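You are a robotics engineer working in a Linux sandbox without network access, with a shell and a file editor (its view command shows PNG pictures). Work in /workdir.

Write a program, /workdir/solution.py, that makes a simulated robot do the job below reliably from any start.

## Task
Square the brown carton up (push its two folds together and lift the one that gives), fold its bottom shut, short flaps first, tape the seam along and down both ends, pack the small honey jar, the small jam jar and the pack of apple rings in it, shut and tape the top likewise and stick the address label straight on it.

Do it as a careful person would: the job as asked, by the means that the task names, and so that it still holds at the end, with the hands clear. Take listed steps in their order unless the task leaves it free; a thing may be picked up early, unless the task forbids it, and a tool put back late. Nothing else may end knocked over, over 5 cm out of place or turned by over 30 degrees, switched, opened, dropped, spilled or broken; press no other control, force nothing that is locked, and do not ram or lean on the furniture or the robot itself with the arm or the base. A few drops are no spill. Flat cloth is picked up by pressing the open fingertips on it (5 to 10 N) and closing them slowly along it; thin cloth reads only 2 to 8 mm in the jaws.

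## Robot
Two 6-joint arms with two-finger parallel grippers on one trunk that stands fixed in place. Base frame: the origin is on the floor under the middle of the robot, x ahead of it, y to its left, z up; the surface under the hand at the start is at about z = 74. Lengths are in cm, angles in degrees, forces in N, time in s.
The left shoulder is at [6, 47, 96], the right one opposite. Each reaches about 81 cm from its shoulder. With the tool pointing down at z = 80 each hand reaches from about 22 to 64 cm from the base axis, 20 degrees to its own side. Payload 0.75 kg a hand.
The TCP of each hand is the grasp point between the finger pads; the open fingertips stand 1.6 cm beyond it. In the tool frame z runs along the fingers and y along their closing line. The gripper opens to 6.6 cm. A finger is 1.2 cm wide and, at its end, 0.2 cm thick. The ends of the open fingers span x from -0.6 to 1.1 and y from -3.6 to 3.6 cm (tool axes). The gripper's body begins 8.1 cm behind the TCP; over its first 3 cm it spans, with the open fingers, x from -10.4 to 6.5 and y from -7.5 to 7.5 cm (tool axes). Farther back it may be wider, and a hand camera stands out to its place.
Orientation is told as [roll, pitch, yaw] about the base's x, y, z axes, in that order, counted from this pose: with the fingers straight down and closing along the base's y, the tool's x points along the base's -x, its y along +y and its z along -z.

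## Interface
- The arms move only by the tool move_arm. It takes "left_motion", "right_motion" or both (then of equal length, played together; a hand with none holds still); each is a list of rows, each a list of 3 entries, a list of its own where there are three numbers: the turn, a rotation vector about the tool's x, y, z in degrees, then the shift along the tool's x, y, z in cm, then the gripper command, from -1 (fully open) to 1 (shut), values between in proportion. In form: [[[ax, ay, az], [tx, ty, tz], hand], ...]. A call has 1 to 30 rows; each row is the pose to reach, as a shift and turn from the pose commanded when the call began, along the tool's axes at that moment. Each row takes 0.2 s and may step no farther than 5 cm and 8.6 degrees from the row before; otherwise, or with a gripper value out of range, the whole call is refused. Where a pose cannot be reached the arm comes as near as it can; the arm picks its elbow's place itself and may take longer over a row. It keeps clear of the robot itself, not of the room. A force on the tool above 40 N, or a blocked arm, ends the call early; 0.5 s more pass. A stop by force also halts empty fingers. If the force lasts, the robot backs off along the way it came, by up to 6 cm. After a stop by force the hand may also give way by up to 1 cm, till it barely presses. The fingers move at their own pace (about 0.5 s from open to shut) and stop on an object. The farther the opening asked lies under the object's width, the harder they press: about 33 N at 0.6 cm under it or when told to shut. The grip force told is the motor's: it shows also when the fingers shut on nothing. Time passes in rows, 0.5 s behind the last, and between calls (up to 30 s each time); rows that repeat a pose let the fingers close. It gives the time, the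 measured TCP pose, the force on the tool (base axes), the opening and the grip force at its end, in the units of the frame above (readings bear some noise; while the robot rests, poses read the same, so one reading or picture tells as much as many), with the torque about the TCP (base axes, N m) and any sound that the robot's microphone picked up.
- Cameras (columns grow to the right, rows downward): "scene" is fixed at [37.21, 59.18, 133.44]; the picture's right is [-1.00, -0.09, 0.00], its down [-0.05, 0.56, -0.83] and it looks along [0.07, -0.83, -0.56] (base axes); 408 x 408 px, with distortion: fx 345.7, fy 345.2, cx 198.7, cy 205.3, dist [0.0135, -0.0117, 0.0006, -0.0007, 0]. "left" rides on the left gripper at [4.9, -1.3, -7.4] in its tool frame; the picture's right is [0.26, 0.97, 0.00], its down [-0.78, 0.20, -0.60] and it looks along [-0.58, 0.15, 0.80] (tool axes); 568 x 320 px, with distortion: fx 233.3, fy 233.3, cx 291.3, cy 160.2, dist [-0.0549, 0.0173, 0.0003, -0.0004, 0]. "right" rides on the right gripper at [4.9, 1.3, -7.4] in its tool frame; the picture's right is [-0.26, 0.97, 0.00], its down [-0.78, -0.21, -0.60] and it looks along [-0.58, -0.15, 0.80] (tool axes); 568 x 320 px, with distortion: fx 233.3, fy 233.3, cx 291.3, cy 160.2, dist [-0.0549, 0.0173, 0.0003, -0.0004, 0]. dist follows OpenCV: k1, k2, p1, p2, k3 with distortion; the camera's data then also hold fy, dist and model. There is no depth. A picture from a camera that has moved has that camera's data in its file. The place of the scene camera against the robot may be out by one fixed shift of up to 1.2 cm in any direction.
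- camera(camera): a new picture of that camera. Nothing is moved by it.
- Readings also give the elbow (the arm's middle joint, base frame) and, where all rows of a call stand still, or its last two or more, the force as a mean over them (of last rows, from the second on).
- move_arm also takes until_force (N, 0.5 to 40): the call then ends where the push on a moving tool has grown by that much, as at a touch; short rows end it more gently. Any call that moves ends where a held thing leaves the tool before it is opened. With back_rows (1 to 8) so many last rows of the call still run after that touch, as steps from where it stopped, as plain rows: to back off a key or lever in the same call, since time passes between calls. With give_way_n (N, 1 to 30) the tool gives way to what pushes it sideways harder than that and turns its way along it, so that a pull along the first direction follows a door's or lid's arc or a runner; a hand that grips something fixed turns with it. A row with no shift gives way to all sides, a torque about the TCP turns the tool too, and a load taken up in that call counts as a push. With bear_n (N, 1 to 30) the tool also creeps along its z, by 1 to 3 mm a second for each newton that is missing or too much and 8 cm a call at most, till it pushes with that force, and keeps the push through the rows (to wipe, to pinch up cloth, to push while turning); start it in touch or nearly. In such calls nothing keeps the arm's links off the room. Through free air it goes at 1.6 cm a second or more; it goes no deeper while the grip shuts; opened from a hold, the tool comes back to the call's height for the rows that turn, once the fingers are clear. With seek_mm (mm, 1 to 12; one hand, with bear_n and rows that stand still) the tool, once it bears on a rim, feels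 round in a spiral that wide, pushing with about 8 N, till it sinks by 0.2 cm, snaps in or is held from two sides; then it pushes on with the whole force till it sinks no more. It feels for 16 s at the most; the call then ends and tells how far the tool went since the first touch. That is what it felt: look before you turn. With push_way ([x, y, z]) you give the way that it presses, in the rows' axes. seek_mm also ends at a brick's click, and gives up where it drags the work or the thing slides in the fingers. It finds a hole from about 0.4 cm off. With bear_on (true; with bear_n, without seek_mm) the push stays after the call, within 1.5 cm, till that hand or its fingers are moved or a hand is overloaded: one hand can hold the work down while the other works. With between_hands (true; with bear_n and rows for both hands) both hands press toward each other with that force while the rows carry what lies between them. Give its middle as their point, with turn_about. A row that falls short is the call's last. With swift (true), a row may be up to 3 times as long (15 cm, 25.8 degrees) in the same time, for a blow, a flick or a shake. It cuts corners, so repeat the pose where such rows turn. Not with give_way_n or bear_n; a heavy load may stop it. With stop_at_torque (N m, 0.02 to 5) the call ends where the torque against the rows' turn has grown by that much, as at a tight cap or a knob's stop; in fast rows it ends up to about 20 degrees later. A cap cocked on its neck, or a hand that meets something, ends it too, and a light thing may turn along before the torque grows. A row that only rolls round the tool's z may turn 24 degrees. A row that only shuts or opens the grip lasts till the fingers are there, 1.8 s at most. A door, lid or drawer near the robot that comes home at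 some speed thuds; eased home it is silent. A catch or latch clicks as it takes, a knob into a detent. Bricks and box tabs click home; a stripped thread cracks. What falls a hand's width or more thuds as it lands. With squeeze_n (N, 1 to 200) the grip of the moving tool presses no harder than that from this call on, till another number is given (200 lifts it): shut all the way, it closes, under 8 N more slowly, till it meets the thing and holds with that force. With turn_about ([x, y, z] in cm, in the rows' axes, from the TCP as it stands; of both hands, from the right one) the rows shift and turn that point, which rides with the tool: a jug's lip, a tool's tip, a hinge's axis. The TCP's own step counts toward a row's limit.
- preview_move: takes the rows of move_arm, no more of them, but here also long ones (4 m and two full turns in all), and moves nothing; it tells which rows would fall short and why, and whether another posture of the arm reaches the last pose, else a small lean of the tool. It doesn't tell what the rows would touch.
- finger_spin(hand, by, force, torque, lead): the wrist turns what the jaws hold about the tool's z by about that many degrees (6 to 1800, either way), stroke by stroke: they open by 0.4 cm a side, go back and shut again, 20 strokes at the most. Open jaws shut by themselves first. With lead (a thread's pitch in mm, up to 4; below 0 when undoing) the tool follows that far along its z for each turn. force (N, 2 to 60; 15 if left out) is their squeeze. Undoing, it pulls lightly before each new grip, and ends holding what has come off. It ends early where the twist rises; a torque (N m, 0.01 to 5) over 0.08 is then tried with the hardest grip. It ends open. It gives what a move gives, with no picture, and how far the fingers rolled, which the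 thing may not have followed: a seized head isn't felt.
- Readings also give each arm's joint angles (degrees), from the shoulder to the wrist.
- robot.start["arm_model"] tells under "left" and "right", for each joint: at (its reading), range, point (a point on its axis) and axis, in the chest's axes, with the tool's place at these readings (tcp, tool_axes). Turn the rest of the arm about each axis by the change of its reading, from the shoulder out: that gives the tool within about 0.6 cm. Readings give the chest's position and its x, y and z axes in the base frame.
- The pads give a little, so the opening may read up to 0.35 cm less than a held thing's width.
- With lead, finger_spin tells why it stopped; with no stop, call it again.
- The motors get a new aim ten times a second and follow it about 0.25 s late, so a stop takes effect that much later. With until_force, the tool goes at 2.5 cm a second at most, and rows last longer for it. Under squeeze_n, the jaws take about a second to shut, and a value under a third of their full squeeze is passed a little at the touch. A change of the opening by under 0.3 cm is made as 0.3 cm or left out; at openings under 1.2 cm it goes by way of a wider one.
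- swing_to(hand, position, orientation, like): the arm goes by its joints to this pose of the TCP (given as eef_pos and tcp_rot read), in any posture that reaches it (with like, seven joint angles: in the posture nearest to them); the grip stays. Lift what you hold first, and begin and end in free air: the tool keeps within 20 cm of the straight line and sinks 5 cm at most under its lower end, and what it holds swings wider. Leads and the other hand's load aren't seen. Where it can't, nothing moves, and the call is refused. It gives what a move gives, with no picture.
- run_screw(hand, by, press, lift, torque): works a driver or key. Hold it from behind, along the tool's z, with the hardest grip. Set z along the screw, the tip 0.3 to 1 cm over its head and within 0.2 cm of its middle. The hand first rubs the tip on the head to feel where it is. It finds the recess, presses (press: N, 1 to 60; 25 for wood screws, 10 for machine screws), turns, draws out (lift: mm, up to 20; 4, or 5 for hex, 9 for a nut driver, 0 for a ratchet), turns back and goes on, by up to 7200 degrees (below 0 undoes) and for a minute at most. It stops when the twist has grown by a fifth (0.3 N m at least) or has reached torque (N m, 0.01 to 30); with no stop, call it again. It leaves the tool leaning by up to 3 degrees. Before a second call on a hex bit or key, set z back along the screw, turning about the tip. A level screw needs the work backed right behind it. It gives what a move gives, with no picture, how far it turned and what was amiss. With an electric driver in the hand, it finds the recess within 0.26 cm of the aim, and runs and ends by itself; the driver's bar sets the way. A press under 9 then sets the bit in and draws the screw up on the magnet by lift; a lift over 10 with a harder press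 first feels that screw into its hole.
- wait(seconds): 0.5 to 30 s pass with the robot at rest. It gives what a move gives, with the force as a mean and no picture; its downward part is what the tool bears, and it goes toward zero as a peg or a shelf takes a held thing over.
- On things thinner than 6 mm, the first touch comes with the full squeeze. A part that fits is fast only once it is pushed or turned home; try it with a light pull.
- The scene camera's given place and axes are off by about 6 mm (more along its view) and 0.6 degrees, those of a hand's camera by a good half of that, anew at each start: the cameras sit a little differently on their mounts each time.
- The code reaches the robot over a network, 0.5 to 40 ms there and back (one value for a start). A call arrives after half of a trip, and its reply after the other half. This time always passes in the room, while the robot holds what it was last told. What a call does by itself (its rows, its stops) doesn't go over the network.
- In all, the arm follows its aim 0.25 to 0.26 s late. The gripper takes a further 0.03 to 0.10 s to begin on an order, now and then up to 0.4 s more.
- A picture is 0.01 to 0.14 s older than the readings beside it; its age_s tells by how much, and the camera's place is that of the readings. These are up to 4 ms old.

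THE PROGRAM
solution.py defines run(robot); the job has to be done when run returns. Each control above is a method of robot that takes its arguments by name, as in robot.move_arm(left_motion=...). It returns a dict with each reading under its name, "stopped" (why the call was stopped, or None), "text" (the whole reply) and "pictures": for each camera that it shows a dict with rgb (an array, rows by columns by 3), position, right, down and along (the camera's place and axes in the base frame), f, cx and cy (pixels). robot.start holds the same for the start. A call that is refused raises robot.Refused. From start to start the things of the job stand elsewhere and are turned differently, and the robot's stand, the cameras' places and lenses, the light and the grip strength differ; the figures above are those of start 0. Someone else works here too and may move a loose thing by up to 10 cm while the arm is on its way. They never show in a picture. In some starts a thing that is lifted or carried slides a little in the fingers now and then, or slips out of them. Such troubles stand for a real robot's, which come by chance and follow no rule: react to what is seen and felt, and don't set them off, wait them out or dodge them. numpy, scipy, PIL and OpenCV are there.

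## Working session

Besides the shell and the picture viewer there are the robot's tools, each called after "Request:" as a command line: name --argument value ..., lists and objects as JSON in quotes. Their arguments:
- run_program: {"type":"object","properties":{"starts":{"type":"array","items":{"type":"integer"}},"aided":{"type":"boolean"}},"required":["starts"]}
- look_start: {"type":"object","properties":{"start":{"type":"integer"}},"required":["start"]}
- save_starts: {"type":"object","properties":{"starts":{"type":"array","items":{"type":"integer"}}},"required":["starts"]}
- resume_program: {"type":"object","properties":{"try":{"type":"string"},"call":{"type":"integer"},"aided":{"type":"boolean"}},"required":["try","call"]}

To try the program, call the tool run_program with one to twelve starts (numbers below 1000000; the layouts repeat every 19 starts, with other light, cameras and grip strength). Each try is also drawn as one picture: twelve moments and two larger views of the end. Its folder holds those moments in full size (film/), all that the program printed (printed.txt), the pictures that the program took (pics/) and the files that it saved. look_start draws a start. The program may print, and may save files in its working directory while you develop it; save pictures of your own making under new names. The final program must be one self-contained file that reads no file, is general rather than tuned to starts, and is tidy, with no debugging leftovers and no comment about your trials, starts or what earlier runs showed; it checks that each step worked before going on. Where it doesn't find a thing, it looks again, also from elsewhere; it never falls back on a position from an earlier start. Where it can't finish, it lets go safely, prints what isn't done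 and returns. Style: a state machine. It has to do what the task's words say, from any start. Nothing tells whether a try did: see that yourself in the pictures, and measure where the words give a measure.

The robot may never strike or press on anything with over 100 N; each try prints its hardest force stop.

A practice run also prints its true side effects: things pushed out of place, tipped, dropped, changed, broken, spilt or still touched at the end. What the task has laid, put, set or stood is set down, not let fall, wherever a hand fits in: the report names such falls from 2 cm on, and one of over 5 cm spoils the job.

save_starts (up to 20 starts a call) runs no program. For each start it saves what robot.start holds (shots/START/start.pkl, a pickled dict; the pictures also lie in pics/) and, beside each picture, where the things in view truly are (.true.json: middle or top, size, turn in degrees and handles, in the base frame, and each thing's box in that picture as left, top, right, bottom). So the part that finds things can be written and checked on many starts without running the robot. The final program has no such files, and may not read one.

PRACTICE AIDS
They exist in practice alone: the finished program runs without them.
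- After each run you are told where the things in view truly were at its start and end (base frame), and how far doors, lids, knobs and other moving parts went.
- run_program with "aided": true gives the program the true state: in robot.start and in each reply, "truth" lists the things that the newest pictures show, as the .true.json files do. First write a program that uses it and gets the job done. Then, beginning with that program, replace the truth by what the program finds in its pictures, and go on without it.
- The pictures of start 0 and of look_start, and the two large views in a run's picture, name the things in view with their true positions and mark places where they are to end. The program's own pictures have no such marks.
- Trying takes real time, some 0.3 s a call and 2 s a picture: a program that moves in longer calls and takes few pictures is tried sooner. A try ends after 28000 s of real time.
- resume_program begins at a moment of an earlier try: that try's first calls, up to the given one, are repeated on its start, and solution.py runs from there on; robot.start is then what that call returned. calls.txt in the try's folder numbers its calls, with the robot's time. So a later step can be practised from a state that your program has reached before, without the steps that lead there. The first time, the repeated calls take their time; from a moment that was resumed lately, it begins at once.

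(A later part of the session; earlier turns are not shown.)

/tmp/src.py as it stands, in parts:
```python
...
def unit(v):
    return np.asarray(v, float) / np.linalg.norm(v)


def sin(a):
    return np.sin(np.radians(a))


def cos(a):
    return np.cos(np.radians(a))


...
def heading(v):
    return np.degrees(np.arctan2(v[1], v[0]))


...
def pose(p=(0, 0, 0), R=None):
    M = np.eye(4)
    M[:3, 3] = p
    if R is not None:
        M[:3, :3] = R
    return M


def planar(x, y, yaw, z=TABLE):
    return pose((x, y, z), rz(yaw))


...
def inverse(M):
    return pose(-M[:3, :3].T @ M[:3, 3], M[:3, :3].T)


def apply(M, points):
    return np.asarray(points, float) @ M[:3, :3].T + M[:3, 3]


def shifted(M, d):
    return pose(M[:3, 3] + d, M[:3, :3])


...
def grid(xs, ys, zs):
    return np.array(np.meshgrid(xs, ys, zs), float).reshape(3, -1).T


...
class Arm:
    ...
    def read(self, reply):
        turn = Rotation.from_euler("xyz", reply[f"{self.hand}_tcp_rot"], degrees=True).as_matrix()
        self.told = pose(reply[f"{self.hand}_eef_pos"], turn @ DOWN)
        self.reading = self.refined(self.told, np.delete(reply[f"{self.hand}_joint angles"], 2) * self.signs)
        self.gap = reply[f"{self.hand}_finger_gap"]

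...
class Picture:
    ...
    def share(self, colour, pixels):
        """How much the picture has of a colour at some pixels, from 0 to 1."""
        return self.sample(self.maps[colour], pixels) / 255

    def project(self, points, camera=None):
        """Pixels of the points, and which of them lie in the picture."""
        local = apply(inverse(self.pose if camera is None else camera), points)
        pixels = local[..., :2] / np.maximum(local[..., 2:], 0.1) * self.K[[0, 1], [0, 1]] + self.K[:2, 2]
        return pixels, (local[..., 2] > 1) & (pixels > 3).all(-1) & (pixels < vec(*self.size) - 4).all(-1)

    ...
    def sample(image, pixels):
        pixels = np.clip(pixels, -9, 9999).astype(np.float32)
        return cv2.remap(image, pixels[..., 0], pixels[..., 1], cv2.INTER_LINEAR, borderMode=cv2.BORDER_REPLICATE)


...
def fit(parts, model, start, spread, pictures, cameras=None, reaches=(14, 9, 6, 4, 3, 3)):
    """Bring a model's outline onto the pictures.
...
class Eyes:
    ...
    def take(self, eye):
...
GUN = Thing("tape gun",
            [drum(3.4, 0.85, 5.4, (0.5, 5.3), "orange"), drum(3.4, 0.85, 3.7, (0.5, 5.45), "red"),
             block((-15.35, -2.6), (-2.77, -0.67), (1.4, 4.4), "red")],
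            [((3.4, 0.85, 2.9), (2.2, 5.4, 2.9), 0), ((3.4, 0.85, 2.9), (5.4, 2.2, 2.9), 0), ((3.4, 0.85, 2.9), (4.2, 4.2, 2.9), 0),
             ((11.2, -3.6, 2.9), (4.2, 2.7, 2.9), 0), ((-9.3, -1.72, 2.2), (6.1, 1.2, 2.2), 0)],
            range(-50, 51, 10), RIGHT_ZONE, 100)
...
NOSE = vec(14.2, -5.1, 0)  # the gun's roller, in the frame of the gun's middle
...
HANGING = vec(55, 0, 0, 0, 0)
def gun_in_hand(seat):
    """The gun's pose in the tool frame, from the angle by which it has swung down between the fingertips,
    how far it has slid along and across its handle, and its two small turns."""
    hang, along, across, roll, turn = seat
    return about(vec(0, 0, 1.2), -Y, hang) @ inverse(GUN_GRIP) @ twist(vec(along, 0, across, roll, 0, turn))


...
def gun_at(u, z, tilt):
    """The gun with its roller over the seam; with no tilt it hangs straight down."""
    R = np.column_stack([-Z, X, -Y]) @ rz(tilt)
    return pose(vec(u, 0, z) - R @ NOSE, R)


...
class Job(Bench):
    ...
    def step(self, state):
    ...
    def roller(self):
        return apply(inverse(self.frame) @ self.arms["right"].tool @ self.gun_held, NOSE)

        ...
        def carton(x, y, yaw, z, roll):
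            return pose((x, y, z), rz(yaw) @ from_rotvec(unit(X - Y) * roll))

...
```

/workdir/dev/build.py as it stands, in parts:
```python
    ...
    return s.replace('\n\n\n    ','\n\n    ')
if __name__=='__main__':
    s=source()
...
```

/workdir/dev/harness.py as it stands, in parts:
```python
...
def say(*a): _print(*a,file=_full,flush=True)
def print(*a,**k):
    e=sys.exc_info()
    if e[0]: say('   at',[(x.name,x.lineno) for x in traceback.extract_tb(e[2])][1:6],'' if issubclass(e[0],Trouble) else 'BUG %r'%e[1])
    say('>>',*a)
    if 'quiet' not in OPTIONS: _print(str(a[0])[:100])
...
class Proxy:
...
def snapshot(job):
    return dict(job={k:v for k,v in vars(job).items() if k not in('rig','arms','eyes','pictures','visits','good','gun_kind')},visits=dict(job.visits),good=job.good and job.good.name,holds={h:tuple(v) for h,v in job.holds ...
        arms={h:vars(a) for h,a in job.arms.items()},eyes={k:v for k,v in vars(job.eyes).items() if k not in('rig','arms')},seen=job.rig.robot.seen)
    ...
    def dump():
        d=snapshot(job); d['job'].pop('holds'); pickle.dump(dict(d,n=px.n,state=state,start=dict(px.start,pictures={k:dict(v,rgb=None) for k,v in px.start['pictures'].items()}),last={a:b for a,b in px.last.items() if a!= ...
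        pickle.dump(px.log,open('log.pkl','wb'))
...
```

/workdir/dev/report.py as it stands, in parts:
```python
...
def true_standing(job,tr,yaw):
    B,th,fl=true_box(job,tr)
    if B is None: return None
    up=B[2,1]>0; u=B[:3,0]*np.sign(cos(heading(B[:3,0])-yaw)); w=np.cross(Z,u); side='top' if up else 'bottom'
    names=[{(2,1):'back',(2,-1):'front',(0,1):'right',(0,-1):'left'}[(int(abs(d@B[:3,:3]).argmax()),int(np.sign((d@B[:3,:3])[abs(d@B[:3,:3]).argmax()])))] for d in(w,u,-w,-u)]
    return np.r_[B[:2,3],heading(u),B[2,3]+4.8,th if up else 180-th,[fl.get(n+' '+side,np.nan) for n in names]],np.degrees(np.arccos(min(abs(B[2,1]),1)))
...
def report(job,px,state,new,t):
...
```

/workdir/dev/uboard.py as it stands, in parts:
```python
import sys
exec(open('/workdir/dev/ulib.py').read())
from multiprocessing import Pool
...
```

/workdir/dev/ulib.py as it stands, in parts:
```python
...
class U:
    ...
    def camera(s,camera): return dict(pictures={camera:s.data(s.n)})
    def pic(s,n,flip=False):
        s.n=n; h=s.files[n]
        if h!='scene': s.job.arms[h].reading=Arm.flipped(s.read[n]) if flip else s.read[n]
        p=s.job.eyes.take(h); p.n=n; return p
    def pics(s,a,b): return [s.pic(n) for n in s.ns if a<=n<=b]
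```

View /workdir/view/b.png

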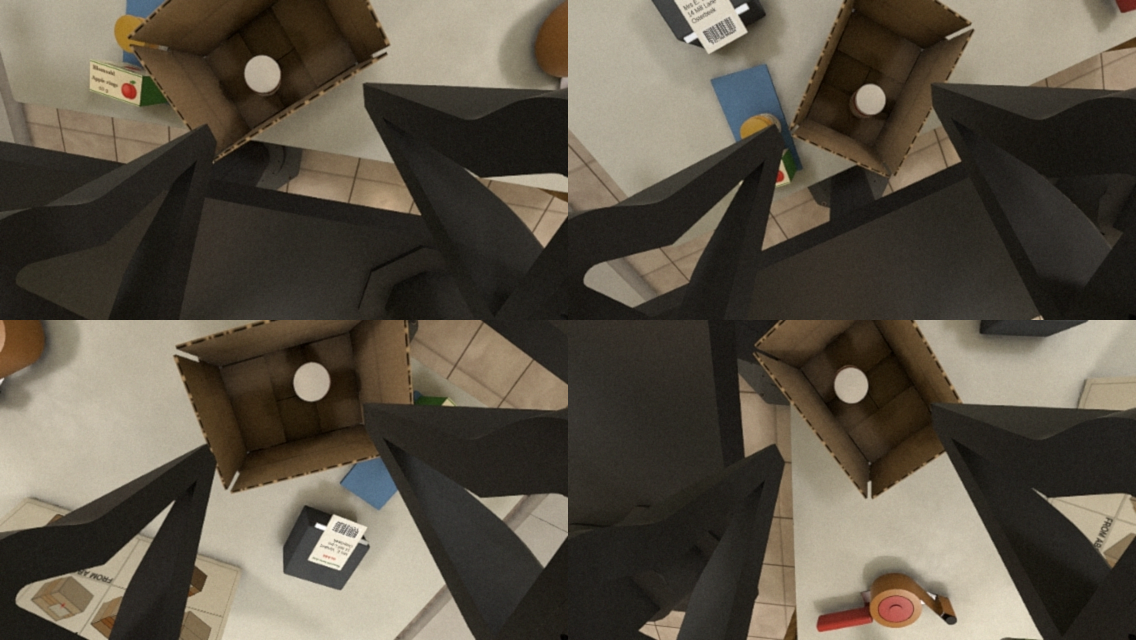

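View /workdir/view/a.png

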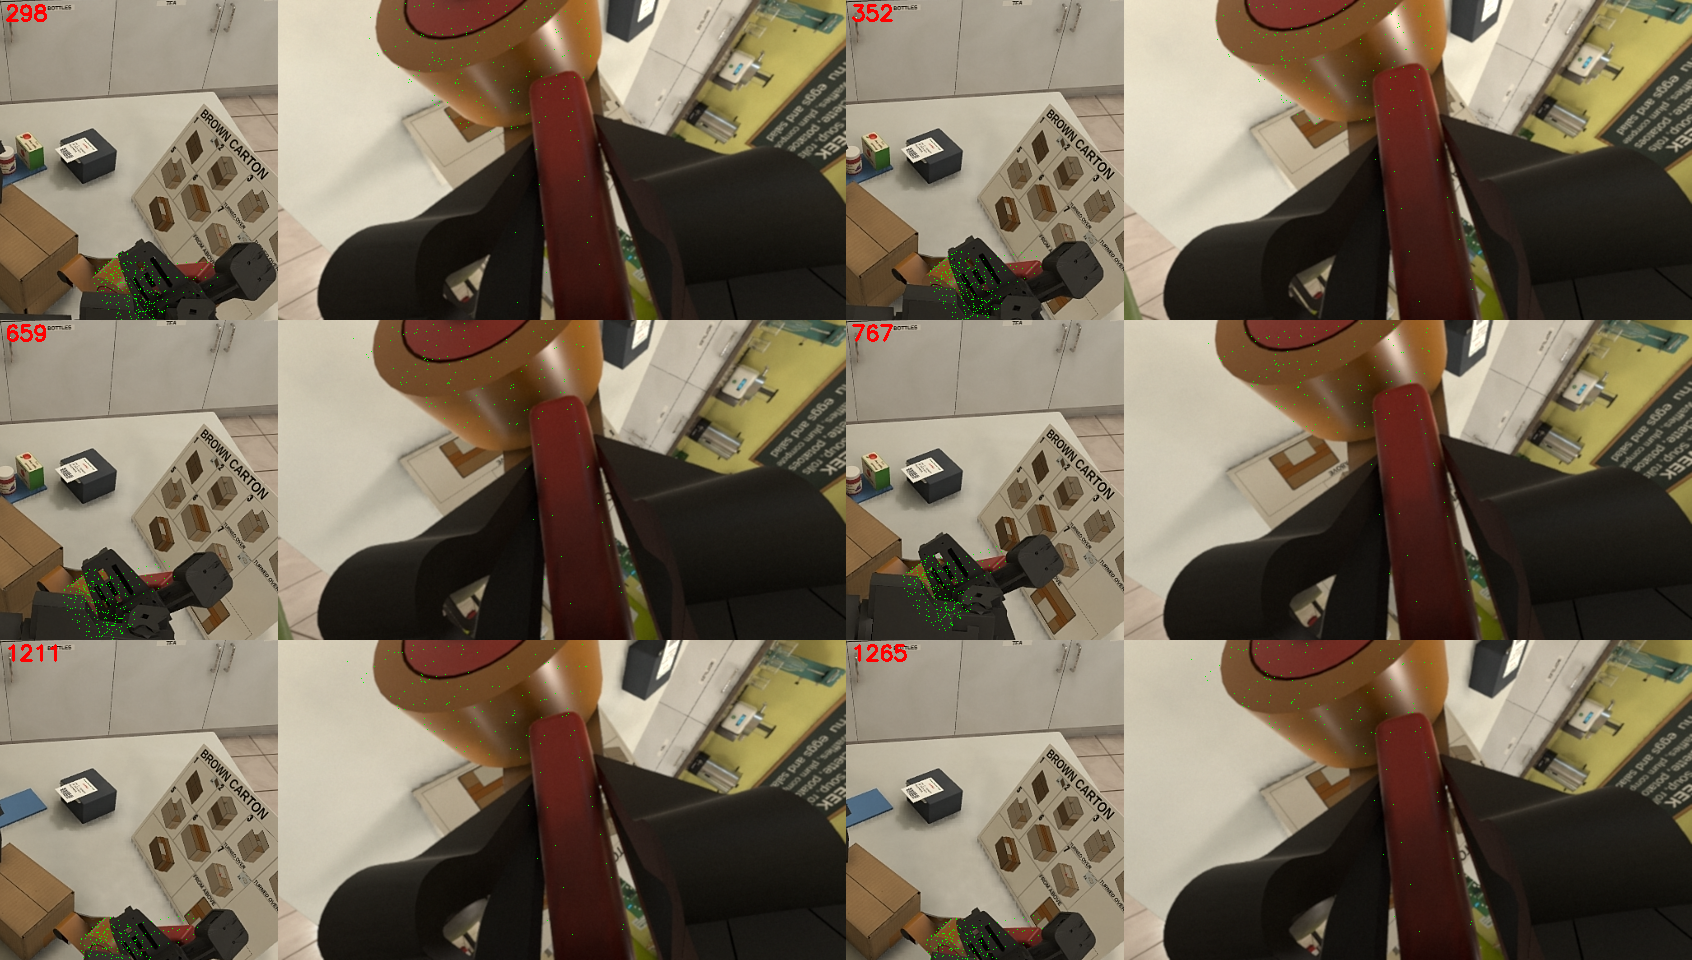

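```bash
cd /workdir && grep -n "yellow" -B22 -A32 dev/src/c_vision.py | cut -d- -f2- | sed -n 1,80p; grep -n "^def find_edges" -A42 dev/src/c_vision.py | cut -d- -f2-; sed -n 243,262p dev/src/c_vision.py
```

```text
        lens = np.asarray(data.get("dist", np.zeros(5)), float)
        u, v = cv2.initUndistortRectifyMap(self.K, lens, None, self.K, self.size, cv2.CV_32FC1)
        self.rgb = cv2.GaussianBlur(cv2.remap(rgb, u, v, cv2.INTER_LINEAR, borderMode=cv2.BORDER_REPLICATE), (0, 0), 0.7)
        self.told = self.pose = camera_pose(data)
        self.reading = None
        self.white = self.table_colour(white)
        self.maps = self.colour_maps()

    def table_colour(self, known):
        """The pale table gives the white balance; without enough of it in view only the exposure is renewed."""
        pixels, seen = self.project(grid(np.arange(30, 62), np.arange(-50, 40), [TABLE]))
        found = self.sample(self.rgb, pixels[seen][None])[0] if seen.any() else np.zeros((0, 3))
        if known is None:
            found = found[found.max(1) < 252]
            return np.median(found[found.min(1) >= 0.85 * np.percentile(found.min(1), 85)], axis=0)
        tint = known / known.mean()
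        found = found / tint
        pale = found.mean(1)[(np.ptp(found, axis=1) < 0.12 * found.mean(1)) & (found.mean(1) > 70)]
        return tint * (np.percentile(pale, 65) if len(pale) > 40 else np.percentile(self.rgb, 95))

    def colour_maps(self):
        light = np.log(self.rgb / self.white + 0.02)
 light[..., 1], light[..., 1] - light[..., 2]
        level = np.exp(light).max(2)
44:        vivid = np.hypot(red, yellow)
45:        hue = np.degrees(np.arctan2(yellow, red))
        lit = ramp(level, 0.10, 0.18)
        dark = np.maximum(1 - lit, ramp(level, 0.50, 0.40) * ramp(vivid, 0.24, 0.16))
0.08, -0.03)
        warm = lit * ramp(hue, 20, 32) * ramp(hue, 82, 72)
        maps = {
            "dark": dark,
52:            "slate": ramp(level, 0.68, 0.55) * np.maximum(dark, ramp(yellow, 0.08, 0.0) * ramp(vivid, 0.4, 0.3)),
            "card": warm * ramp(vivid, 0.17, 0.32),
            "orange": warm * ramp(vivid, 0.40, 0.60),
            "red": lit * ramp(red, 0.30, 0.50) * ramp(hue, 30, 18),
56:            "yellow": lit * ramp(yellow, 0.45, 0.70) * ramp(hue, 62, 70) * ramp(hue, 100, 92),
0.08, -0.20) * ramp(yellow, 0.10, 0.30),
0.10, -0.25) * ramp(yellow, -0.10, -0.22),
59:            "cream": ramp(red, 0.10, 0.05) * ramp(yellow, 0.5, 0.4) * np.maximum(ramp(level, 0.45, 0.6) * ramp(yellow, 0.08, 0.15), bright),
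            "pale": ramp(level, 0.40, 0.55) * ramp(vivid, 0.28, 0.16),
        }
        maps["paper"] = maps["pale"]
        return {name: (values * 255).astype(np.uint8) for name, values in maps.items()}

    def share(self, colour, pixels):
        """How much the picture has of a colour at some pixels, from 0 to 1."""
        return self.sample(self.maps[colour], pixels) / 255

    def project(self, points, camera=None):
        """Pixels of the points, and which of them lie in the picture."""
        local = apply(inverse(self.pose if camera is None else camera), points)
        pixels = local[..., :2] / np.maximum(local[..., 2:], 0.1) * self.K[[0, 1], [0, 1]] + self.K[:2, 2]
        return pixels, (local[..., 2] > 1) & (pixels > 3).all(-1) & (pixels < vec(*self.size) - 4).all(-1)

    def rays(self, pixels):
        flat = (pixels - self.K[:2, 2]) / self.K[[0, 1], [0, 1]]
        return np.column_stack([flat, np.ones(len(flat))]) @ self.pose[:3, :3].T

    @staticmethod
    def sample(image, pixels):
        pixels = np.clip(pixels, -9, 9999).astype(np.float32)
        return cv2.remap(image, pixels[..., 0], pixels[..., 1], cv2.INTER_LINEAR, borderMode=cv2.BORDER_REPLICATE)


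class Prism:
    """A convex part of a thing: an outline drawn out along z, with sample points on its edges."""

    def __init__(self, outline, low, high, colour, spacing=0.6):
        self.colour = colour
        outline = np.asarray(outline, float)
        lower, upper = [np.column_stack([outline, np.full(len(outline), z)]) for z in (low, high)]
185:def find_edges(picture, parts, places, reach):
    owner, local, pixels, normals, scale = outline_points(picture, parts, places)
    offset, clarity, open_view = np.zeros(len(owner)), np.zeros(len(owner)), np.zeros(len(owner), bool)
    for colour in {parts[i].colour for i in owner}:
        chosen = np.array([parts[i].colour == colour for i in owner])
        offset[chosen], clarity[chosen], open_view[chosen] = match_edges(picture, colour, pixels[chosen], normals[chosen], reach)
    return dict(owner=owner, local=local, normals=normals, target=pixels + normals * offset[:, None],
                offset=offset, clarity=clarity, open_view=open_view, found=(clarity > 0.3) & (abs(offset) < np.maximum(2, 0.2 * scale)))


def fit(parts, model, start, spread, pictures, cameras=None, reaches=(14, 9, 6, 4, 3, 3)):
    """Bring a model's outline onto the pictures.

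    model(x) gives the parts' poses and cameras(x) those of the pictures; start and spread are the prior
    for x. Returns x, its uncertainty and, for each picture, how many of the outline's samples were found
    and how many were open to view.
    """
    x, prior = np.array(start, float), np.diag(1 / np.square(spread))
    cameras = cameras or (lambda x: [picture.pose for picture in pictures])

    def misses(x, edges):
        places, out = np.array(model(x)), []
        for picture, camera, e in zip(pictures, cameras(x), edges):
            M = places[e["owner"]]
            world = np.einsum("nij,nj->ni", M[:, :3, :3], e["local"]) + M[:, :3, 3]
            out.append(((picture.project(world, camera)[0] - e["target"]) * e["normals"]).sum(1))
        return np.concatenate(out)

    def look(reach):
        for picture, camera in zip(pictures, cameras(x)):
            picture.pose = camera
        return [find_edges(picture, parts, model(x), reach) for picture in pictures]

    for reach in reaches:
        edges = look(reach)
        trust = ramp(np.concatenate([e["clarity"] for e in edges]), 0.25, 0.6)
        miss = misses(x, edges)
        slopes = np.column_stack([(misses(x + 0.01 * d, edges) - miss) / 0.01 for d in np.eye(len(x))])
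        step = np.zeros(len(x))
        for scale in np.maximum(vec(1, 0.6, 0.35, 0.25) * reach, 0.8):
            weight = trust / (1 + ((miss + slopes @ step) / scale) ** 2) ** 2 / max(2.0, reach / 2) ** 2
            information = slopes.T @ (slopes * weight[:, None]) + prior
            step = -np.linalg.solve(information, slopes.T @ (weight * miss) + prior @ (x - start))
    depths = np.array([part.depth(M, picture.pose[:3, 3], rays) for part, M in zip(parts, places)])
    hit = np.isfinite(depths.min(0))
    colours = np.where(hit, np.array([part.colour for part in parts])[depths.argmin(0)], "")
    points = picture.pose[:3, 3] + rays * np.where(hit, depths.min(0), own.mean())[:, None]
    pixels, seen = picture.project(points + shifts[:, None])
    dark, scores, weights = picture.share("dark", pixels), [], []
    for colour in set(colours) - {"", "hidden"}:
        inside = colours == colour
        ring = (cv2.dilate(inside.reshape(22, 22).astype(np.uint8), np.ones((5, 5))).ravel() > 0) & ~hit
        value = picture.share(colour, pixels) * seen
        if colour == "pale":  # so is the table, but in another shade
            light = np.log(picture.sample(picture.rgb, pixels) + 5)
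            value *= ramp(np.linalg.norm(light - np.median(light[:, inside], axis=1, keepdims=True), axis=2), 0.25, 0.08)
        against = np.maximum(1 - value - dark, 0) * seen
        scores.append((value - 0.3 * against)[:, inside].mean(1) - (value[:, ring].mean(1) if ring.any() else 0))
        weights.append(np.sqrt(inside.sum()))
    return np.average(scores, axis=0, weights=weights) if scores else np.zeros(len(shifts))


def search(parts, model, zone, yaws, pictures, count=3):
```

```bash
cd /workdir && cat > dev/useat.py <<'E'
import sys
exec(open('/workdir/dev/ulib.py').read())
from multiprocessing import Pool
def one(run):
    u=U(run); job=u.job; out=[]
    L=[l.split() for l in open('/workdir/runs/%s/calls.txt'%run) if l[0].isdigit()]
    K=''.join(l[3][0] for l in L); T=[float(l[1]) for l in L]; CAM=[i for i,k in enumerate(K) if k=='c']
    for i in range(250,len(K)-10):
        if K[i-5:i+9]=='mmmmmcwcmmmmmm':
            j=CAM.index(i); n1,n2=u.ns[j],u.ns[j+1]
            if u.files[n2]!='right': continue
            res=[]
            for flip in (False,True):
                P=[u.pic(n1),u.pic(n2,flip)]; M=job.arms['right'].tool
                model=lambda seat:[M@gun_in_hand(seat)@pose(-2.9*Z)]*len(GUN.parts)
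                seat,_,sup=fit(GUN.parts,model,HANGING,(8,1.5,0.3,1,1.5),P,reaches=(40,25,16,10,8,6))
                seat1,_,sup1=fit(GUN.parts,model,HANGING,(8,1.5,0.3,1,1.5),P[1:],reaches=(40,25,16,10,8,6))
                res.append((sup[-1,0],flip,seat,sup.tolist(),seat1,sup1.tolist()))
            _,flip,seat,sup,seat1,sup1=max(res,key=lambda r:r[0])
            out.append('%s call %d dt %.1f flip %d both %s %s | hand %s %s'%(run,i+1,T[i+3]-T[i+2],flip,seat,sup,seat1,sup1))
    return '\n'.join(out)
if __name__=='__main__':
    with Pool(2) as p:
        for r in p.imap(one,sys.argv[1:]): print(r,flush=True)
E
timeout 100 python3 dev/useat.py 091_start459 090_start451 089_start440 090_start450 090_start445; cat dev/build.py | head -70; ls dev/x_*.py; cat dev/strokes.py | head -30
```

```text
091_start459 call 298 dt 2.8 flip 0 both [62.86 -0.43 -0.18 -0.01 -0.94] [[20, 38], [9, 70]] | hand [52.93 -0.62 -0.07 -0.04  3.12] [[21, 70]]
091_start459 call 352 dt 2.8 flip 0 both [61.78  0.14 -0.52  0.35  3.06] [[8, 40], [30, 71]] | hand [53.02 -0.28 -0.1  -0.05  2.74] [[16, 69]]
091_start459 call 406 dt 2.9 flip 0 both [54.23  0.84 -0.15  0.12  2.11] [[11, 35], [21, 66]] | hand [53.22 -0.43 -0.1  -0.05  2.62] [[17, 69]]
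091_start459 call 659 dt 2.6 flip 0 both [56.87  0.62 -0.14  0.14  2.68] [[13, 31], [13, 49]] | hand [51.54  0.37 -0.11  0.07  2.08] [[19, 66]]
091_start459 call 713 dt 2.8 flip 0 both [56.6   0.74 -0.12  0.11  2.75] [[9, 32], [13, 48]] | hand [50.5   0.44 -0.09  0.02  2.1 ] [[19, 64]]
091_start459 call 767 dt 2.4 flip 1 both [58.08  1.11 -0.37  0.08  3.02] [[9, 27], [20, 70]] | hand [58.15  1.12 -0.35  0.03  3.08] [[20, 73]]
091_start459 call 1211 dt 2.8 flip 0 both [54.19  0.07 -0.16  0.23  2.02] [[15, 47], [16, 66]] | hand [52.82 -0.74 -0.09 -0.09  2.44] [[20, 69]]
091_start459 call 1265 dt 2.8 flip 0 both [54.18  0.18 -0.05 -0.11  2.48] [[13, 51], [18, 64]] | hand [52.89 -0.8  -0.09 -0.12  2.5 ] [[20, 70]]
091_start459 call 1319 dt 2.8 flip 0 both [59.94 -0.08 -0.31  0.26  2.76] [[15, 50], [19, 65]] | hand [52.95 -0.67 -0.08 -0.13  2.5 ] [[20, 69]]
090_start451 call 366 dt 2.5 flip 0 both [58.27 -0.1  -0.25 -0.06  1.22] [[63, 76], [43, 55]] | hand [57.14 -0.18 -0.17  0.21  1.19] [[43, 53]]
090_start451 call 728 dt 2.4 flip 0 both [57.79 -0.24 -0.23  0.09  1.05] [[51, 74], [42, 57]] | hand [55.31 -0.43 -0.02 -0.02  1.24] [[50, 57]]
089_start440 call 298 dt 2.4 flip 1 both [59.38 -0.82 -0.49  0.45  2.59] [[57, 77], [25, 64]] | hand [53.18 -1.1  -0.04  0.02  2.34] [[15, 52]]
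089_start440 call 629 dt 2.4 flip 0 both [58.77 -1.   -0.64  0.43  1.01] [[98, 119], [32, 59]] | hand [52.54 -1.39 -0.11  0.1   0.86] [[28, 62]]
090_start450 call 320 dt 2.4 flip 0 both [49.32  0.6   0.13  0.67 -0.23] [[18, 35], [54, 61]] | hand [49.93  0.67  0.02  0.59 -0.27] [[54, 62]]
090_start450 call 700 dt 2.4 flip 0 both [52.19  0.71 -0.07  0.37  0.46] [[12, 42], [57, 64]] | hand [57.06  0.94 -0.26  0.52  0.56] [[63, 69]]
090_start445 call 310 dt 2.5 flip 0 both [54.69 -0.66 -0.42  0.03 -0.56] [[79, 103], [43, 63]] | hand [59.75 -0.93 -0.32  0.18  0.5 ] [[39, 57]]
090_start445 call 643 dt 2.4 flip 0 both [56.28 -0.86 -0.31  0.47 -0.61] [[68, 97], [49, 62]] | hand [56.45 -0.88 -0.4   0.29 -0.71] [[50, 63]]
"""build.py [--final] [stop=STATE] [resume=RUN:STATE[:k]] [key=value ...]"""
import sys,glob,pickle,re
def source():
    s=''.join(open(f).read().rstrip('\n')+'\n\n\n' for f in sorted(glob.glob('/workdir/dev/src/*.py'))).rstrip('\n')+'\n'
    return s.replace('\n\n\n    ','\n\n    ')
if __name__=='__main__':
    s=source()
    if '--final' not in sys.argv:
        o=dict(a.split('=',1) for a in sys.argv[1:])
        if 'resume' in o:
            r=o['resume'].split(':'); f=sorted(glob.glob('/workdir/runs/%s/snap_*_%s.pkl'%(r[0],r[1])))[int(r[2]) if len(r)>2 else 0]
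            o['resume']=f; print('resume',r[0],'call',int(f.split('snap_')[1].split('_')[0]))
        s+='\n\nOPTIONS=%r\n'%o+open('/workdir/dev/harness.py').read()
    open('/workdir/solution.py','w').write(s); compile(s,'solution.py','exec')
dev/x_088.py
dev/x_drop.py
dev/x_edge.py
dev/x_flip.py
dev/x_inject.py
dev/x_near.py
dev/x_over.py
dev/x_probe.py
"""strokes.py RUN...: per tape stroke: grip force, gaps, roller"""
exec(open('/workdir/dev/vlib.py').read()); exec(open('/workdir/dev/report.py').read())
import glob
for d in sorted(sum((glob.glob('/workdir/runs/%s_start*'%r) for r in sys.argv[1:]),[])):
    run=d.split('/')[-1]
    for k,sn in enumerate(sorted(glob.glob(d+'/snap_*_tape.pkl'),key=lambda f:int(f.split('snap_')[1][:4]))):
        if sn.endswith('check_tape.pkl'): continue
        n=int(sn.split('snap_')[1][:4]); k=[s for s in sorted(glob.glob(d+'/snap_*_tape.pkl')) if not s.endswith('check_tape.pkl')].index(sn)
        try: lg=Log(run,'tape',k)
        except Exception as ex: print(run,k,ex); continue
        job=lg.job; F=job.frame; es=[]
        for e in lg.log:
            if e['n']>n:
                if e['state']!='tape': break
                if e['kind']=='move_arm': es.append(e)
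        if len(es)<4: continue
        job.arms['right'].read(es[2]['last']); M=job.arms['right'].tool; nx=es[2]
        d3=apply(inverse(F)@M@job.gun_held,NOSE)-apply(inverse(F)@nx['goal']['right']@job.gun_held,NOSE)
        print(run[:3],run[9:],n,'F%.0f'%es[1]['last']['right_finger_force'],f1(d3),' '.join('%.0f'%(10*(e['last']['right_finger_gap']-2.18)) for e in es))
```

```bash
cd /workdir && cat dev/harness.py; cat dev/report.py | head -50
```

```text
import pickle,sys,time,copy,traceback,warnings; warnings.simplefilter('ignore')
sys.path.insert(0,'/workdir/dev')
import lib as L
cv2.setNumThreads(1)
_print=print; _full=open('full.txt','w')
def say(*a): _print(*a,file=_full,flush=True)
def print(*a,**k):
    e=sys.exc_info()
    if e[0]: say('   at',[(x.name,x.lineno) for x in traceback.extract_tb(e[2])][1:6],'' if issubclass(e[0],Trouble) else 'BUG %r'%e[1])
    say('>>',*a)
    if 'quiet' not in OPTIONS: _print(str(a[0])[:100])
np.set_printoptions(precision=1,suppress=True,linewidth=170)
class Proxy:
    def __init__(s,robot,n=0):
        s.r=robot; s.start=robot.start; s.Refused=robot.Refused; s.n=n; s.log=[]; s.truth=robot.start.get('truth',[]); s.seen={}; s.fresh={}; s.last=robot.start; s.state=''; s.heard=''
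    def __getattr__(s,name):
        def f(**k):
            s.n+=1
            try: r=getattr(s.r,name)(**k)
            except s.Refused as e: say('  !!',s.n,name,'refused',str(e)[:150]); raise
            if 'clock' in r: s.last=r
            if 'truth' in r:
                s.truth=r['truth']
                if name=='camera':
                    for t in s.truth:
                        o=s.seen.get(t['name'])
                        if o and 'centre' in t and not t['name'].endswith(('flap','wall','apple','top')) and np.linalg.norm(np.subtract(o['centre'],t['centre']))>1.5: say('     moved',s.n,t['name'],f0(o['centre']),f0(t['centre']),t.get('yaw'),t.get('tilt',''))
                    s.seen.update({t['name']:t for t in s.truth}); s.fresh.update({t['name']:t for t in s.truth})
            if name in('move_arm','swing_to'): s.fresh={}
            fr=sys._getframe(1); who=[]
            while fr:
                if isinstance(fr.f_locals.get('self'),Job) and fr.f_code.co_name not in('step','g'): who.append('%s:%d'%(fr.f_code.co_name,fr.f_lineno))
                fr=fr.f_back
            e=dict(kind='pic' if name=='camera' else name,n=s.n,t=time.time(),reply={a:b for a,b in r.items() if a not in('text','pictures')},last={a:b for a,b in s.last.items() if a not in('text','pictures','truth')},who=who,state=s.state,cam=k.get('camera'))
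            if name!='camera': e['reply'].pop('truth',0)
            else:
                d=r['pictures'][k['camera']]; e['file']='p%03d_%s_%s.png'%(s.n,k['camera'],s.state); cv2.imwrite(e['file'],d['rgb'][...,::-1]); e['reply']['pictures']={k['camera']:{a:b for a,b in d.items() if a!='rgb'}}
            e['goal']={h:a.goal for h,a in s.job.arms.items()}; e['load']={h:a.load for h,a in s.job.arms.items()}
            if len(s.log): s.log[-1].update(goal=e['goal'],load=e['load'],tool={h:a.tool for h,a in s.job.arms.items()})
            s.log.append(e)
            x=[l for l in r.get('text','').split('\n') if l.startswith(('stopped','heard')) or 'out of reach' in l]
            s.heard+=''.join(w.strip()[0] for l in x if l.startswith('heard') for w in l[6:].split(',') if w.strip() in('rip','snap'))+('.' if s.state=='tape' and name=='move_arm' else '')
            x=[l for l in x if not re.fullmatch(r'heard: (rip|snap|, )*',l)]
            if x: say('  !!',s.n,who[-1] if who else '',re.sub(r' \(the readings.*|the force on the tool passed its limit|stopped in ','',' | '.join(x))[:130])
            return r
        return f
def snapshot(job):
    return dict(job={k:v for k,v in vars(job).items() if k not in('rig','arms','eyes','pictures','visits','good','gun_kind')},visits=dict(job.visits),good=job.good and job.good.name,holds={h:tuple(v) for h,v in job.holds.items()},
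        arms={h:vars(a) for h,a in job.arms.items()},eyes={k:v for k,v in vars(job.eyes).items() if k not in('rig','arms')},seen=job.rig.robot.seen)
exec(open('/workdir/dev/report.py').read())
def run(robot):
    snap=pickle.load(open(OPTIONS['resume'],'rb')) if 'resume' in OPTIONS else None
    px=Proxy(robot,snap['n'] if snap else 0); state='survey'
    if snap: px.start=snap['start']; px.seen=snap['seen']
    job=px.job=Job(px); hook_job(job,px); t0=time.time()
    if snap: restore(job,snap); state=OPTIONS.get('goto',snap['state']); px.last=snap['last']
    else: pickle.dump(px.start,open('start.pkl','wb'))
    def dump():
        d=snapshot(job); d['job'].pop('holds'); pickle.dump(dict(d,n=px.n,state=state,start=dict(px.start,pictures={k:dict(v,rgb=None) for k,v in px.start['pictures'].items()}),last={a:b for a,b in px.last.items() if a!='pictures'}),open('snap_%04d_%s.pkl'%(px.n,state),'wb'))
        pickle.dump(px.log,open('log.pkl','wb'))
    try:
        if 'exp' in OPTIONS:
            exec(open('/workdir/'+OPTIONS['exp']).read(),globals()); px.state='exp'; state=experiment(job,px) or 'done'
        while state not in('done',OPTIONS.get('stop')):
            if time.time()-t0>60*float(OPTIONS.get('minutes',75)): print('OUT OF TIME'); break
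            dump(); px.state=state; new=job.step(state)
            try: report(job,px,state,new,time.time()-t0)
            except Exception: traceback.print_exc(file=_full)
            state=new
    except Exception as e: print('CRASH',px.n,state,repr(e)[:90])
    finally: dump()
TRUE={'tape gun':'red tape gun','honey jar':'small honey jar','jam jar':'small jam jar','pack of apple rings':'pack of apple rings','board':'farm goods board','label feeder':'address label'}
def tb(tr): return L.box_truth(type('T',(),dict(truth=list(tr.values()) if isinstance(tr,dict) else tr)))
def f1(v): return '('+' '.join('%.1f'%x for x in v)+')'
def f0(v): return '('+' '.join('%.0f'%x for x in v)+')'
def true_box(job,tr):
    """true carton in my frame: B, corner, flaps dict"""
    tr=list(tr.values()) if isinstance(tr,dict) else tr
    B,th=tb(tr)
    if B is None: return None,th,{}
    return job.dev_T@B,th,{t['name'][13:-5]:t['now'] for t in tr if t['name'].endswith('flap')}
def true_standing(job,tr,yaw):
    B,th,fl=true_box(job,tr)
    if B is None: return None
    up=B[2,1]>0; u=B[:3,0]*np.sign(cos(heading(B[:3,0])-yaw)); w=np.cross(Z,u); side='top' if up else 'bottom'
    names=[{(2,1):'back',(2,-1):'front',(0,1):'right',(0,-1):'left'}[(int(abs(d@B[:3,:3]).argmax()),int(np.sign((d@B[:3,:3])[abs(d@B[:3,:3]).argmax()])))] for d in(w,u,-w,-u)]
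    return np.r_[B[:2,3],heading(u),B[2,3]+4.8,th if up else 180-th,[fl.get(n+' '+side,np.nan) for n in names]],np.degrees(np.arccos(min(abs(B[2,1]),1)))
def restore(job,snap):
    vars(job).update(snap['job']); vars(job.eyes).update(snap['eyes'])
    if 'visits' in snap: job.visits.update(snap['visits']); job.good=next((t for t in GOODS if t.name==snap['good']),None); job.holds={h:Hold(*v[:3]) for h,v in snap['holds'].items()}
    else: job.carton=job.before=job.flat if job.box is None else job.box
    for h,a in job.arms.items(): vars(a).update(snap['arms'][h])
def box_line(job,tr):
    if job.lying:
        B,th,_=true_box(job,tr)
        if B is None: return ''
        c=B[:3,3]-B[:3,0]*(7*cos(th)-7); t=vec(c[0],c[1],heading(B[:3,0]),th); e=job.carton-t
        return ' true%s%s'%(f1(t),' ERR%s'%f1(e) if np.any(abs(e)>(.5,.5,1.5,3)) else '')
    t=true_standing(job,tr,job.carton[2])
    if t is None: return ''
    t,tilt=t; e=job.carton-t
    return ' true%s%s%s%s'%(f1(t[:3]),f0(t[4:]),' TILT%.0f'%tilt if tilt>3 else '',' ERR%s%s'%(f1(e[:4]),f0(e[4:])) if np.any(abs(e)>(.5,.5,1.5,.6,3,12,12,12,12)) else '')
def thing_err(job,n,t):
    p=job.places[n]; return vec(*(p[:2]-apply(job.dev_T,t['centre'])[:2]),0 if 'jar' in n else wrap(p[2]-t['yaw']-heading(job.dev_T[:,0]),180))
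def report(job,px,state,new,t):
    s='%d %.0fm %s>%s'%(px.n,t/60,state,new)
    if px.seen and job.carton is not None:
        if state=='survey':
            B,_=tb(px.seen); job.dev_T=planar(*job.carton[:3])@inverse(planar(B[0,3],B[1,3],heading(B[:3,0]))); s+=' off%s'%f1(job.carton[:3]-(B[0,3],B[1,3],heading(B[:3,0])))
        if state=='take_stock':
            for n in job.places:
                if TRUE[n] in px.seen:
                    e=thing_err(job,n,px.seen[TRUE[n]])
                    if abs(e*(1,1,.2)).max()>.5: s+=' ERR %s%s'%(n.split()[0],f1(e))
        if state=='check_label' and 'address label' in px.fresh:
            t=px.fresh['address label']; s+=' label%s yaw%.1f'%(f1(apply(inverse(job.frame@LABEL_SPOT)@job.dev_T,t['centre'])),wrap(t['yaw']+heading(job.dev_T[:,0])-job.carton[2]+90,180))
    if state=='assess' and job.lost: s+=' LOST '+','.join(n.split()[0] for n in job.lost)
    if state=='tape': s+=' '+px.heard; px.heard=''
    if state in('check_tape','check_label') and job.pictures:
        cv2.imwrite('tape_%d.png'%px.n,np.hstack([unrolled(p,job.frame,9) for p in job.pictures]))
        if state=='check_tape': s+=' '+f0(100*job.tape_seen())
```

```bash
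cd /workdir && sed -n 50,130p dev/report.py; cat dev/x_088.py | head -40; grep -n "def check_tape" -A22 dev/src/g_job.py | cut -d- -f2-;  grep -n "def press_shut" -A22 dev/src/g_job.py | cut -d- -f2-
```

```text
        if state=='check_tape': s+=' '+f0(100*job.tape_seen())
    say(s+''.join(px.notes)); px.notes.clear()
def hook_job(job,px):
    """prints the error of each carton measurement"""
    px.notes=[]; f=type(job).find_carton
    def g(self,*a,**k):
        try: return f(self,*a,**k)
        finally:
            if px.seen and hasattr(job,'dev_T'):
                try: px.notes.append(box_line(job,px.fresh))
                except Exception as e: px.notes.append(repr(e))
    type(job).find_carton=g
    rr=type(job).roll
    def roll(self,stages,*a,**k):
        if 'fine' not in OPTIONS or px.state!='tape' or stages is AWAY: return rr(self,stages,*a,**k)
        for i,x in enumerate(stages):
            n=len(self.rig.heard); rr(self,[x],*a,**(k if i==len(stages)-1 else {})); trace(self,px,x,self.rig.heard[n:])
    type(job).roll=roll
    ff=type(job).fit_carton
    def h(self,guess):
        r=ff(self,guess)
        if sys._getframe(1).f_code.co_name=='confirm_carton':
            fo,op=r[2].sum(0); d=(r[0]-self.carton)[:4]
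            if fo<.65*op or op<60 or abs(d/(1,1,4,6)).max()>.7: px.notes.append(' cf%d/%d%s'%(fo,op,f1(d)))
        return r
    type(job).fit_carton=h
def unrolled(p,F,k=12):
    s,w=np.meshgrid(np.arange(-20,20,1/k),np.arange(8,-8,-1/k)); u=np.clip(s,-10.35,10.35); z=.35-(abs(s)-abs(u))
    px,seen=p.project(apply(F,np.stack([u,w,z],-1))); im=p.sample(p.rgb,px)[...,::-1]*seen[...,None]
    eye=apply(inverse(F),p.pose[:3,3]); im[(s>10.35)&(eye[0]<12)|(s<-10.35)&(eye[0]>-12)]=0
    im=np.clip(255*(im/255)**.8,0,255).astype('uint8')
    for c in range(10):
        for sg in(1,-1): x=int((sg*(10.35+c)+20)*k); im[:(14 if c%5==0 else 6),x]=255
    im[8*k,::8]=255
    return im
def gun_err(job,px):
    t=px.seen['red tape gun']; M=job.arms['right'].tool; G=M@job.gun_held
    return 'centre%s handle%s'%(f1(apply(inverse(G)@job.dev_T,t['centre'])),f1(apply(inverse(G)@job.dev_T,t['handles'][0])))

def trace(job,px,x,heard):
    try:
        F=job.frame; tr={t['name']:t for t in px.camera(camera='scene')['truth']}
        if 'red tape gun' not in tr: tr.update({t['name']:t for t in px.camera(camera='right')['truth']})
        G=inverse(F)@job.arms['right'].tool@job.gun_held; t=heading((np.column_stack([-Z,X,-Y]).T@G[:3,:3])[:,0])
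        s='     g%s is%s t%.0f F%s gap%.2f'%(f1(x),f1(apply(G,NOSE)),t,f0(F[:3,:3].T@px.last['right_force']),job.arms['right'].gap)
        c=true_standing(job,tr,job.carton[2])
        if c is not None and 'red tape gun' in tr:
            c,tilt=c; T=inverse(planar(*c[:4]))@job.dev_T; g=tr['red tape gun']; o,h=apply(T,g['centre']),apply(T,g['handles'][0])
            d=unit(o-h); n=unit(-Y+d*d[1]); e=np.cross(n,d); a=np.degrees(np.arctan2(1.7,9.44)); gx,gy=d*cos(a)-e*sin(a),e*cos(a)+d*sin(a)
            s+=' TRUE%s t%.0f box%s%s'%(f1(o+gx*NOSE[0]+gy*NOSE[1]),np.degrees(np.arctan2(gx[0],-gx[2])),f1(np.r_[apply(inverse(F),c[[0,1,3]]),c[2]-job.carton[2]]),' TILT%.1f'%tilt if tilt>1 else '')
        say(s,''.join(w[0] for w in heard))
    except Exception as e: say('     trace',repr(e))
PLAN={(34.23, 13.79, 103.77, 28.26, -11.38, 111.19): 'old', (29.04, 8.99, 109.87, 27.16, -13.86, 109.7): 'old', (34.51, 12.95, 103.75, 31.19, -19.97, 108.69): 'C:jam', (28.73, 9.84, 107.54, 31.6, -19.33, 109.36): 'A:jam', (37.19, 20.86, 106.95, 34.4, -13.07, 103.88): 'C:honey', (28.56, 23.89, 114.54, 29.89, -5.53, 110.0): '', (28.4, 10.94, 109.17, 27.73, -12.71, 107.32): 'far', (28.42, 10.93, 111.86, 26.34, -15.43, 115.01): 'far', (29.61, 6.96, 108.3, 32.7, -24.56, 107.69): 'far', (29.77, 6.13, 108.0, 38.65, -31.94, 107.68): 'far', (28.77, 9.72, 106.29, 27.43, -13.34, 112.57): 'far', (27.85, 70.77, 114.11, 21.2, -11.47, 116.48): 'far'}

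def far_pose(s,rng):
    arm=s.arms['right']
    for _ in range(3000):
        nose=vec(rng.uniform(67,75),rng.uniform(-56,-38),rng.uniform(79,84))
        M=pose(nose,rz(rng.uniform(-70,70))@ry(-rng.uniform(10,50))@rz(rng.uniform(-180,180)))@gun_at(0,0,0)@inverse(gun_in_hand(HANGING))
        G=M@gun_in_hand(HANGING); q=arm.solve(M)
        if arm.margin(q)>10 and q[4]>20 and G[2,1]*np.sign((G@inverse(M))[0,0]*0+1)<9 and apply(G,GUN_POINTS)[:,2].min()>77 and apply(G,GUN_POINTS)[:,0].max()<75 and s.room('right',[M],s.counter()+[TABLE_TOP],2.3)>3 and 25<np.degrees(np.arccos(-M[2,2]))<80 and M[2,0]<-0.3: return M
def drops(job,px):
    s=job; rng=np.random.default_rng(int(px.start['left_eef_pos'][0]*100)); t0=time.time()
    def step(st):
        px.state=st; new=s.step(st); report(job,px,st,new,time.time()-t0); pickle.dump(px.log,open('log.pkl','wb')); return new
    def gun():
        t=px.seen['red tape gun']; return '%s yaw %.0f tilt %.0f'%(f1(apply(job.dev_T,t['centre'])),t['yaw'],t.get('tilt',0))
    ff=type(s).find_fallen
    def g(self,*a):
        k=ff(self,*a); say('   found',FALLEN_GUNS.index(k),f1(s.places[GUN.name]),'true',gun(),'home',f1(s.gun_home[:3])); return k
    type(s).find_fallen=g
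    step('survey'); step('take_stock')
    for k in range(4):
        px.state='drop'
        try:
            M=s.grip_gun(); ahead=M[:3,0]; top=shifted(M,25*Z+6*ahead)
            s.rig.go("right",[shifted(M,13*Z+4*ahead),top],3*Z,step=1)
            s.rig.go("right",about(top[:3,3],np.cross(Z,ahead),-25)@top); s.rig.go("right",hold=6,squeeze_n=200)
            N=far_pose(s,rng); s.rig.glide('right',shifted(N,5*Z-3*X)); s.rig.go('right',N)
        except Trouble as e: say('drop trouble',e)
        say('DROP',f0(s.arms['right'].tool[:3,3]))
        s.rig.go('right',jaws=OPEN,hold=4,squeeze_n=200); s.rig.go('right',jaws=0,hold=4)
        state='recover'; s.visits.clear()
        for i in range(14):
            state=step(state)
            if state not in('recover','assess','fetch_gun','topple_gun','drag_gun','return_gun','take_stock') or state=='assess' and not s.gun_fallen: break
        say('RESULT',k,'OK' if not s.gun_fallen else 'FAIL',gun()); _print(k,'OK' if not s.gun_fallen else 'FAIL')
        if s.gun_fallen or time.time()-t0>2800: break
def experiment(job,px):
    key=np.r_[px.start['pictures']['left']['position'],px.start['pictures']['right']['position']]; plan=PLAN[min(PLAN,key=lambda k:np.linalg.norm(key-k))]; say('PLAN',plan); todo=[plan]
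    if plan=='far': return drops(job,px)
    if plan=='old':
664:    def check_tape(self):
        """See whether the tape lies all along the seam and down both ends; if not, another strip is laid."""
        for hand, end in zip(HANDS, (-1, 1)):
            self.pictures += self.views(hand, apply(self.frame, (10 * end, 0, 0)), 1, (30, 40), end * self.frame[:3, 0])
            self.park(hand)
        seen, self.fresh_tape = self.tape_seen() > 0.1, False
        if seen.all() or self.strips > 2 and seen[2:-2].all():
            self.taped, self.strips = self.taped + 1, 0
        else:
            print("check_tape: the tape is incomplete")
        return "assess"

    # ------------------------------------------------------------ turning the carton over

    def turn_over(self):
        """Take the carton by two opposite edges and roll it half a turn about that diagonal."""
        start = self.frame @ pose(-6 * Z)
        self.spot, _ = self.work_spot(RIM_ON_BOTTOM)
        solids, ends = self.solids(), dict(zip(HANDS, (-1, 1)))

        def carton(x, y, yaw, z, roll):
            return pose((x, y, z), rz(yaw) @ from_rotvec(unit(X - Y) * roll))

409:    def press_shut(self):
        """Press both long flaps flat with the left hand, which stays on them."""
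        F = self.frame
        angles = (45, 55, 65, 75, 90)
        way, openings = zip(*((F @ M, opening) for M, opening in map(longs_hold, angles)))
        self.approach("left", [shifted(way[0], 8 * Z), way[-1], F @ side_hold(0.6)])
        self.rig.go("left", shifted(way[0], 1.5 * Z))
        self.rig.go("left", way[0], -8 * Z, step=0.5)
        self.rig.go("left", way, [-Z * np.interp(angle, [45, 90], [9, 19]) for angle in angles], openings, step=0.4, hold=1)
        self.carton[LONGS + SHORTS] = 90
        self.find_carton()
        if self.miss("left")[2] > 1 or self.carton[LONGS].min() < 75:
            raise Trouble("the flaps do not lie flat")
        self.before[LONGS] = 46
        return "take_gun"

    def grip_gun(self):
        """Grip the lying gun by its handle, close to the roll."""
        arm = self.arms["right"]

        def grip_pose():
            q = arm.solve(planar(*self.places[GUN.name]) @ pose(2.9 * Z) @ GUN_GRIP, None if self.perched("right") else arm.q)
            return arm.forward(np.r_[q[:5], np.clip(q[5] - arm.offset[5], -171, 171) + arm.offset[5]])
```

```bash
cd /workdir && cat > dev/x_459.py <<'E'
def true_roller(job,px):
    tr={t['name']:t for t in px.camera(camera='scene')['truth']}
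    if 'red tape gun' not in tr: tr.update({t['name']:t for t in px.camera(camera='right')['truth']})
    c,_=true_standing(job,tr,job.carton[2]); T=inverse(planar(*c[:4]))@job.dev_T; g=tr['red tape gun']; o,h=apply(T,g['centre']),apply(T,g['handles'][0])
    d=unit(o-h); n=unit(-Y+d*d[1]); e=np.cross(n,d); a=np.degrees(np.arctan2(1.7,9.44)); gx,gy=d*cos(a)-e*sin(a),e*cos(a)+d*sin(a)
    return o+gx*NOSE[0]+gy*NOSE[1],np.degrees(np.arctan2(gx[0],-gx[2]))
def experiment(job,px):
    t0=time.time(); state='survey'; see=type(job).see_gun
    def see_gun(s):
        pictures, M = [s.eyes.take("scene"), s.eyes.take("right")], s.arms["right"].tool
        seat,_,support=fit(GUN.parts,lambda seat:[M@gun_in_hand(seat)@pose(-2.9*Z)]*len(GUN.parts),HANGING,(8,1.5,0.3,1,1.5),pictures,reaches=(40,25,16,10,8,6))
        s.gun_held=gun_in_hand(seat); k=s.visits['tape']; F=s.frame
        pickle.dump((pictures,M,F,s.carton,seat),open('see_%d.pkl'%k,'wb'))
        try:
            p,t=true_roller(s,px); G=inverse(F)@M@s.gun_held; tb_=heading((np.column_stack([-Z,X,-Y]).T@G[:3,:3])[:,0])
            say('SEAT',k,f1(seat),support.tolist(),'believed',f1(s.roller()),'%.0f'%tb_,'true',f1(p),'%.0f'%t)
            off=p-s.roller()
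            if k==2: G=shifted(G,off[1]*Y)
            if k>=3: G=gun_at(p[0],p[2],t); G=shifted(G,p[1]*Y)
            s.gun_held=inverse(M)@F@G
        except Exception as e: say('seat',repr(e))
    type(job).see_gun=see_gun
    while state not in('done','give_up') and time.time()-t0<900:
        d=snapshot(job); d['job'].pop('holds'); pickle.dump(dict(d,n=px.n,state=state,start=dict(px.start,pictures={k:dict(v,rgb=None) for k,v in px.start['pictures'].items()}),last={a:b for a,b in px.last.items() if a!='pictures'}),open('snap_%04d_%s.pkl'%(px.n,state),'wb'))
        px.state=state; new=job.step(state); report(job,px,state,new,time.time()-t0)
        if state=='tape' and (new=='return_gun' or job.visits['tape']>=3): break
        state=new
E
python3 dev/build.py exp=dev/x_459.py fine=2
cat > /tmp/y458.py <<'E'
exec(open('/workdir/dev/ulib.py').read())
def stats(p,pts):
    px,seen=p.project(pts); c=p.sample(p.rgb,px[None])[0][seen]
    if not len(c): return None
    l=np.log(c/p.white+0.02); red,yel=l[:,0]-l[:,1],l[:,1]-l[:,2]
    return 'lev %s red %.2f yel %.2f hue %s share %.2f'%(np.percentile(np.exp(l).max(1),[10,50,90]).round(2),np.median(red),np.median(yel),np.percentile(np.degrees(np.arctan2(yel,red)),[10,50,90]).round(),p.share('yellow',px[None])[0][seen].mean())
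u=U('091_start458')
for p in u.pics(574,584):
    print('floor',p.n,stats(p,grid(np.arange(39,44,.5),np.arange(-22,-16,.5),[74.8])),'| lid',stats(p,grid(np.arange(38.5,40.6,.5),np.arange(2,4,.5),[81.6])))
E
nohup python3 /tmp/y458.py > /tmp/y458.txt 2>&1 &
```

```text
(no output)
```

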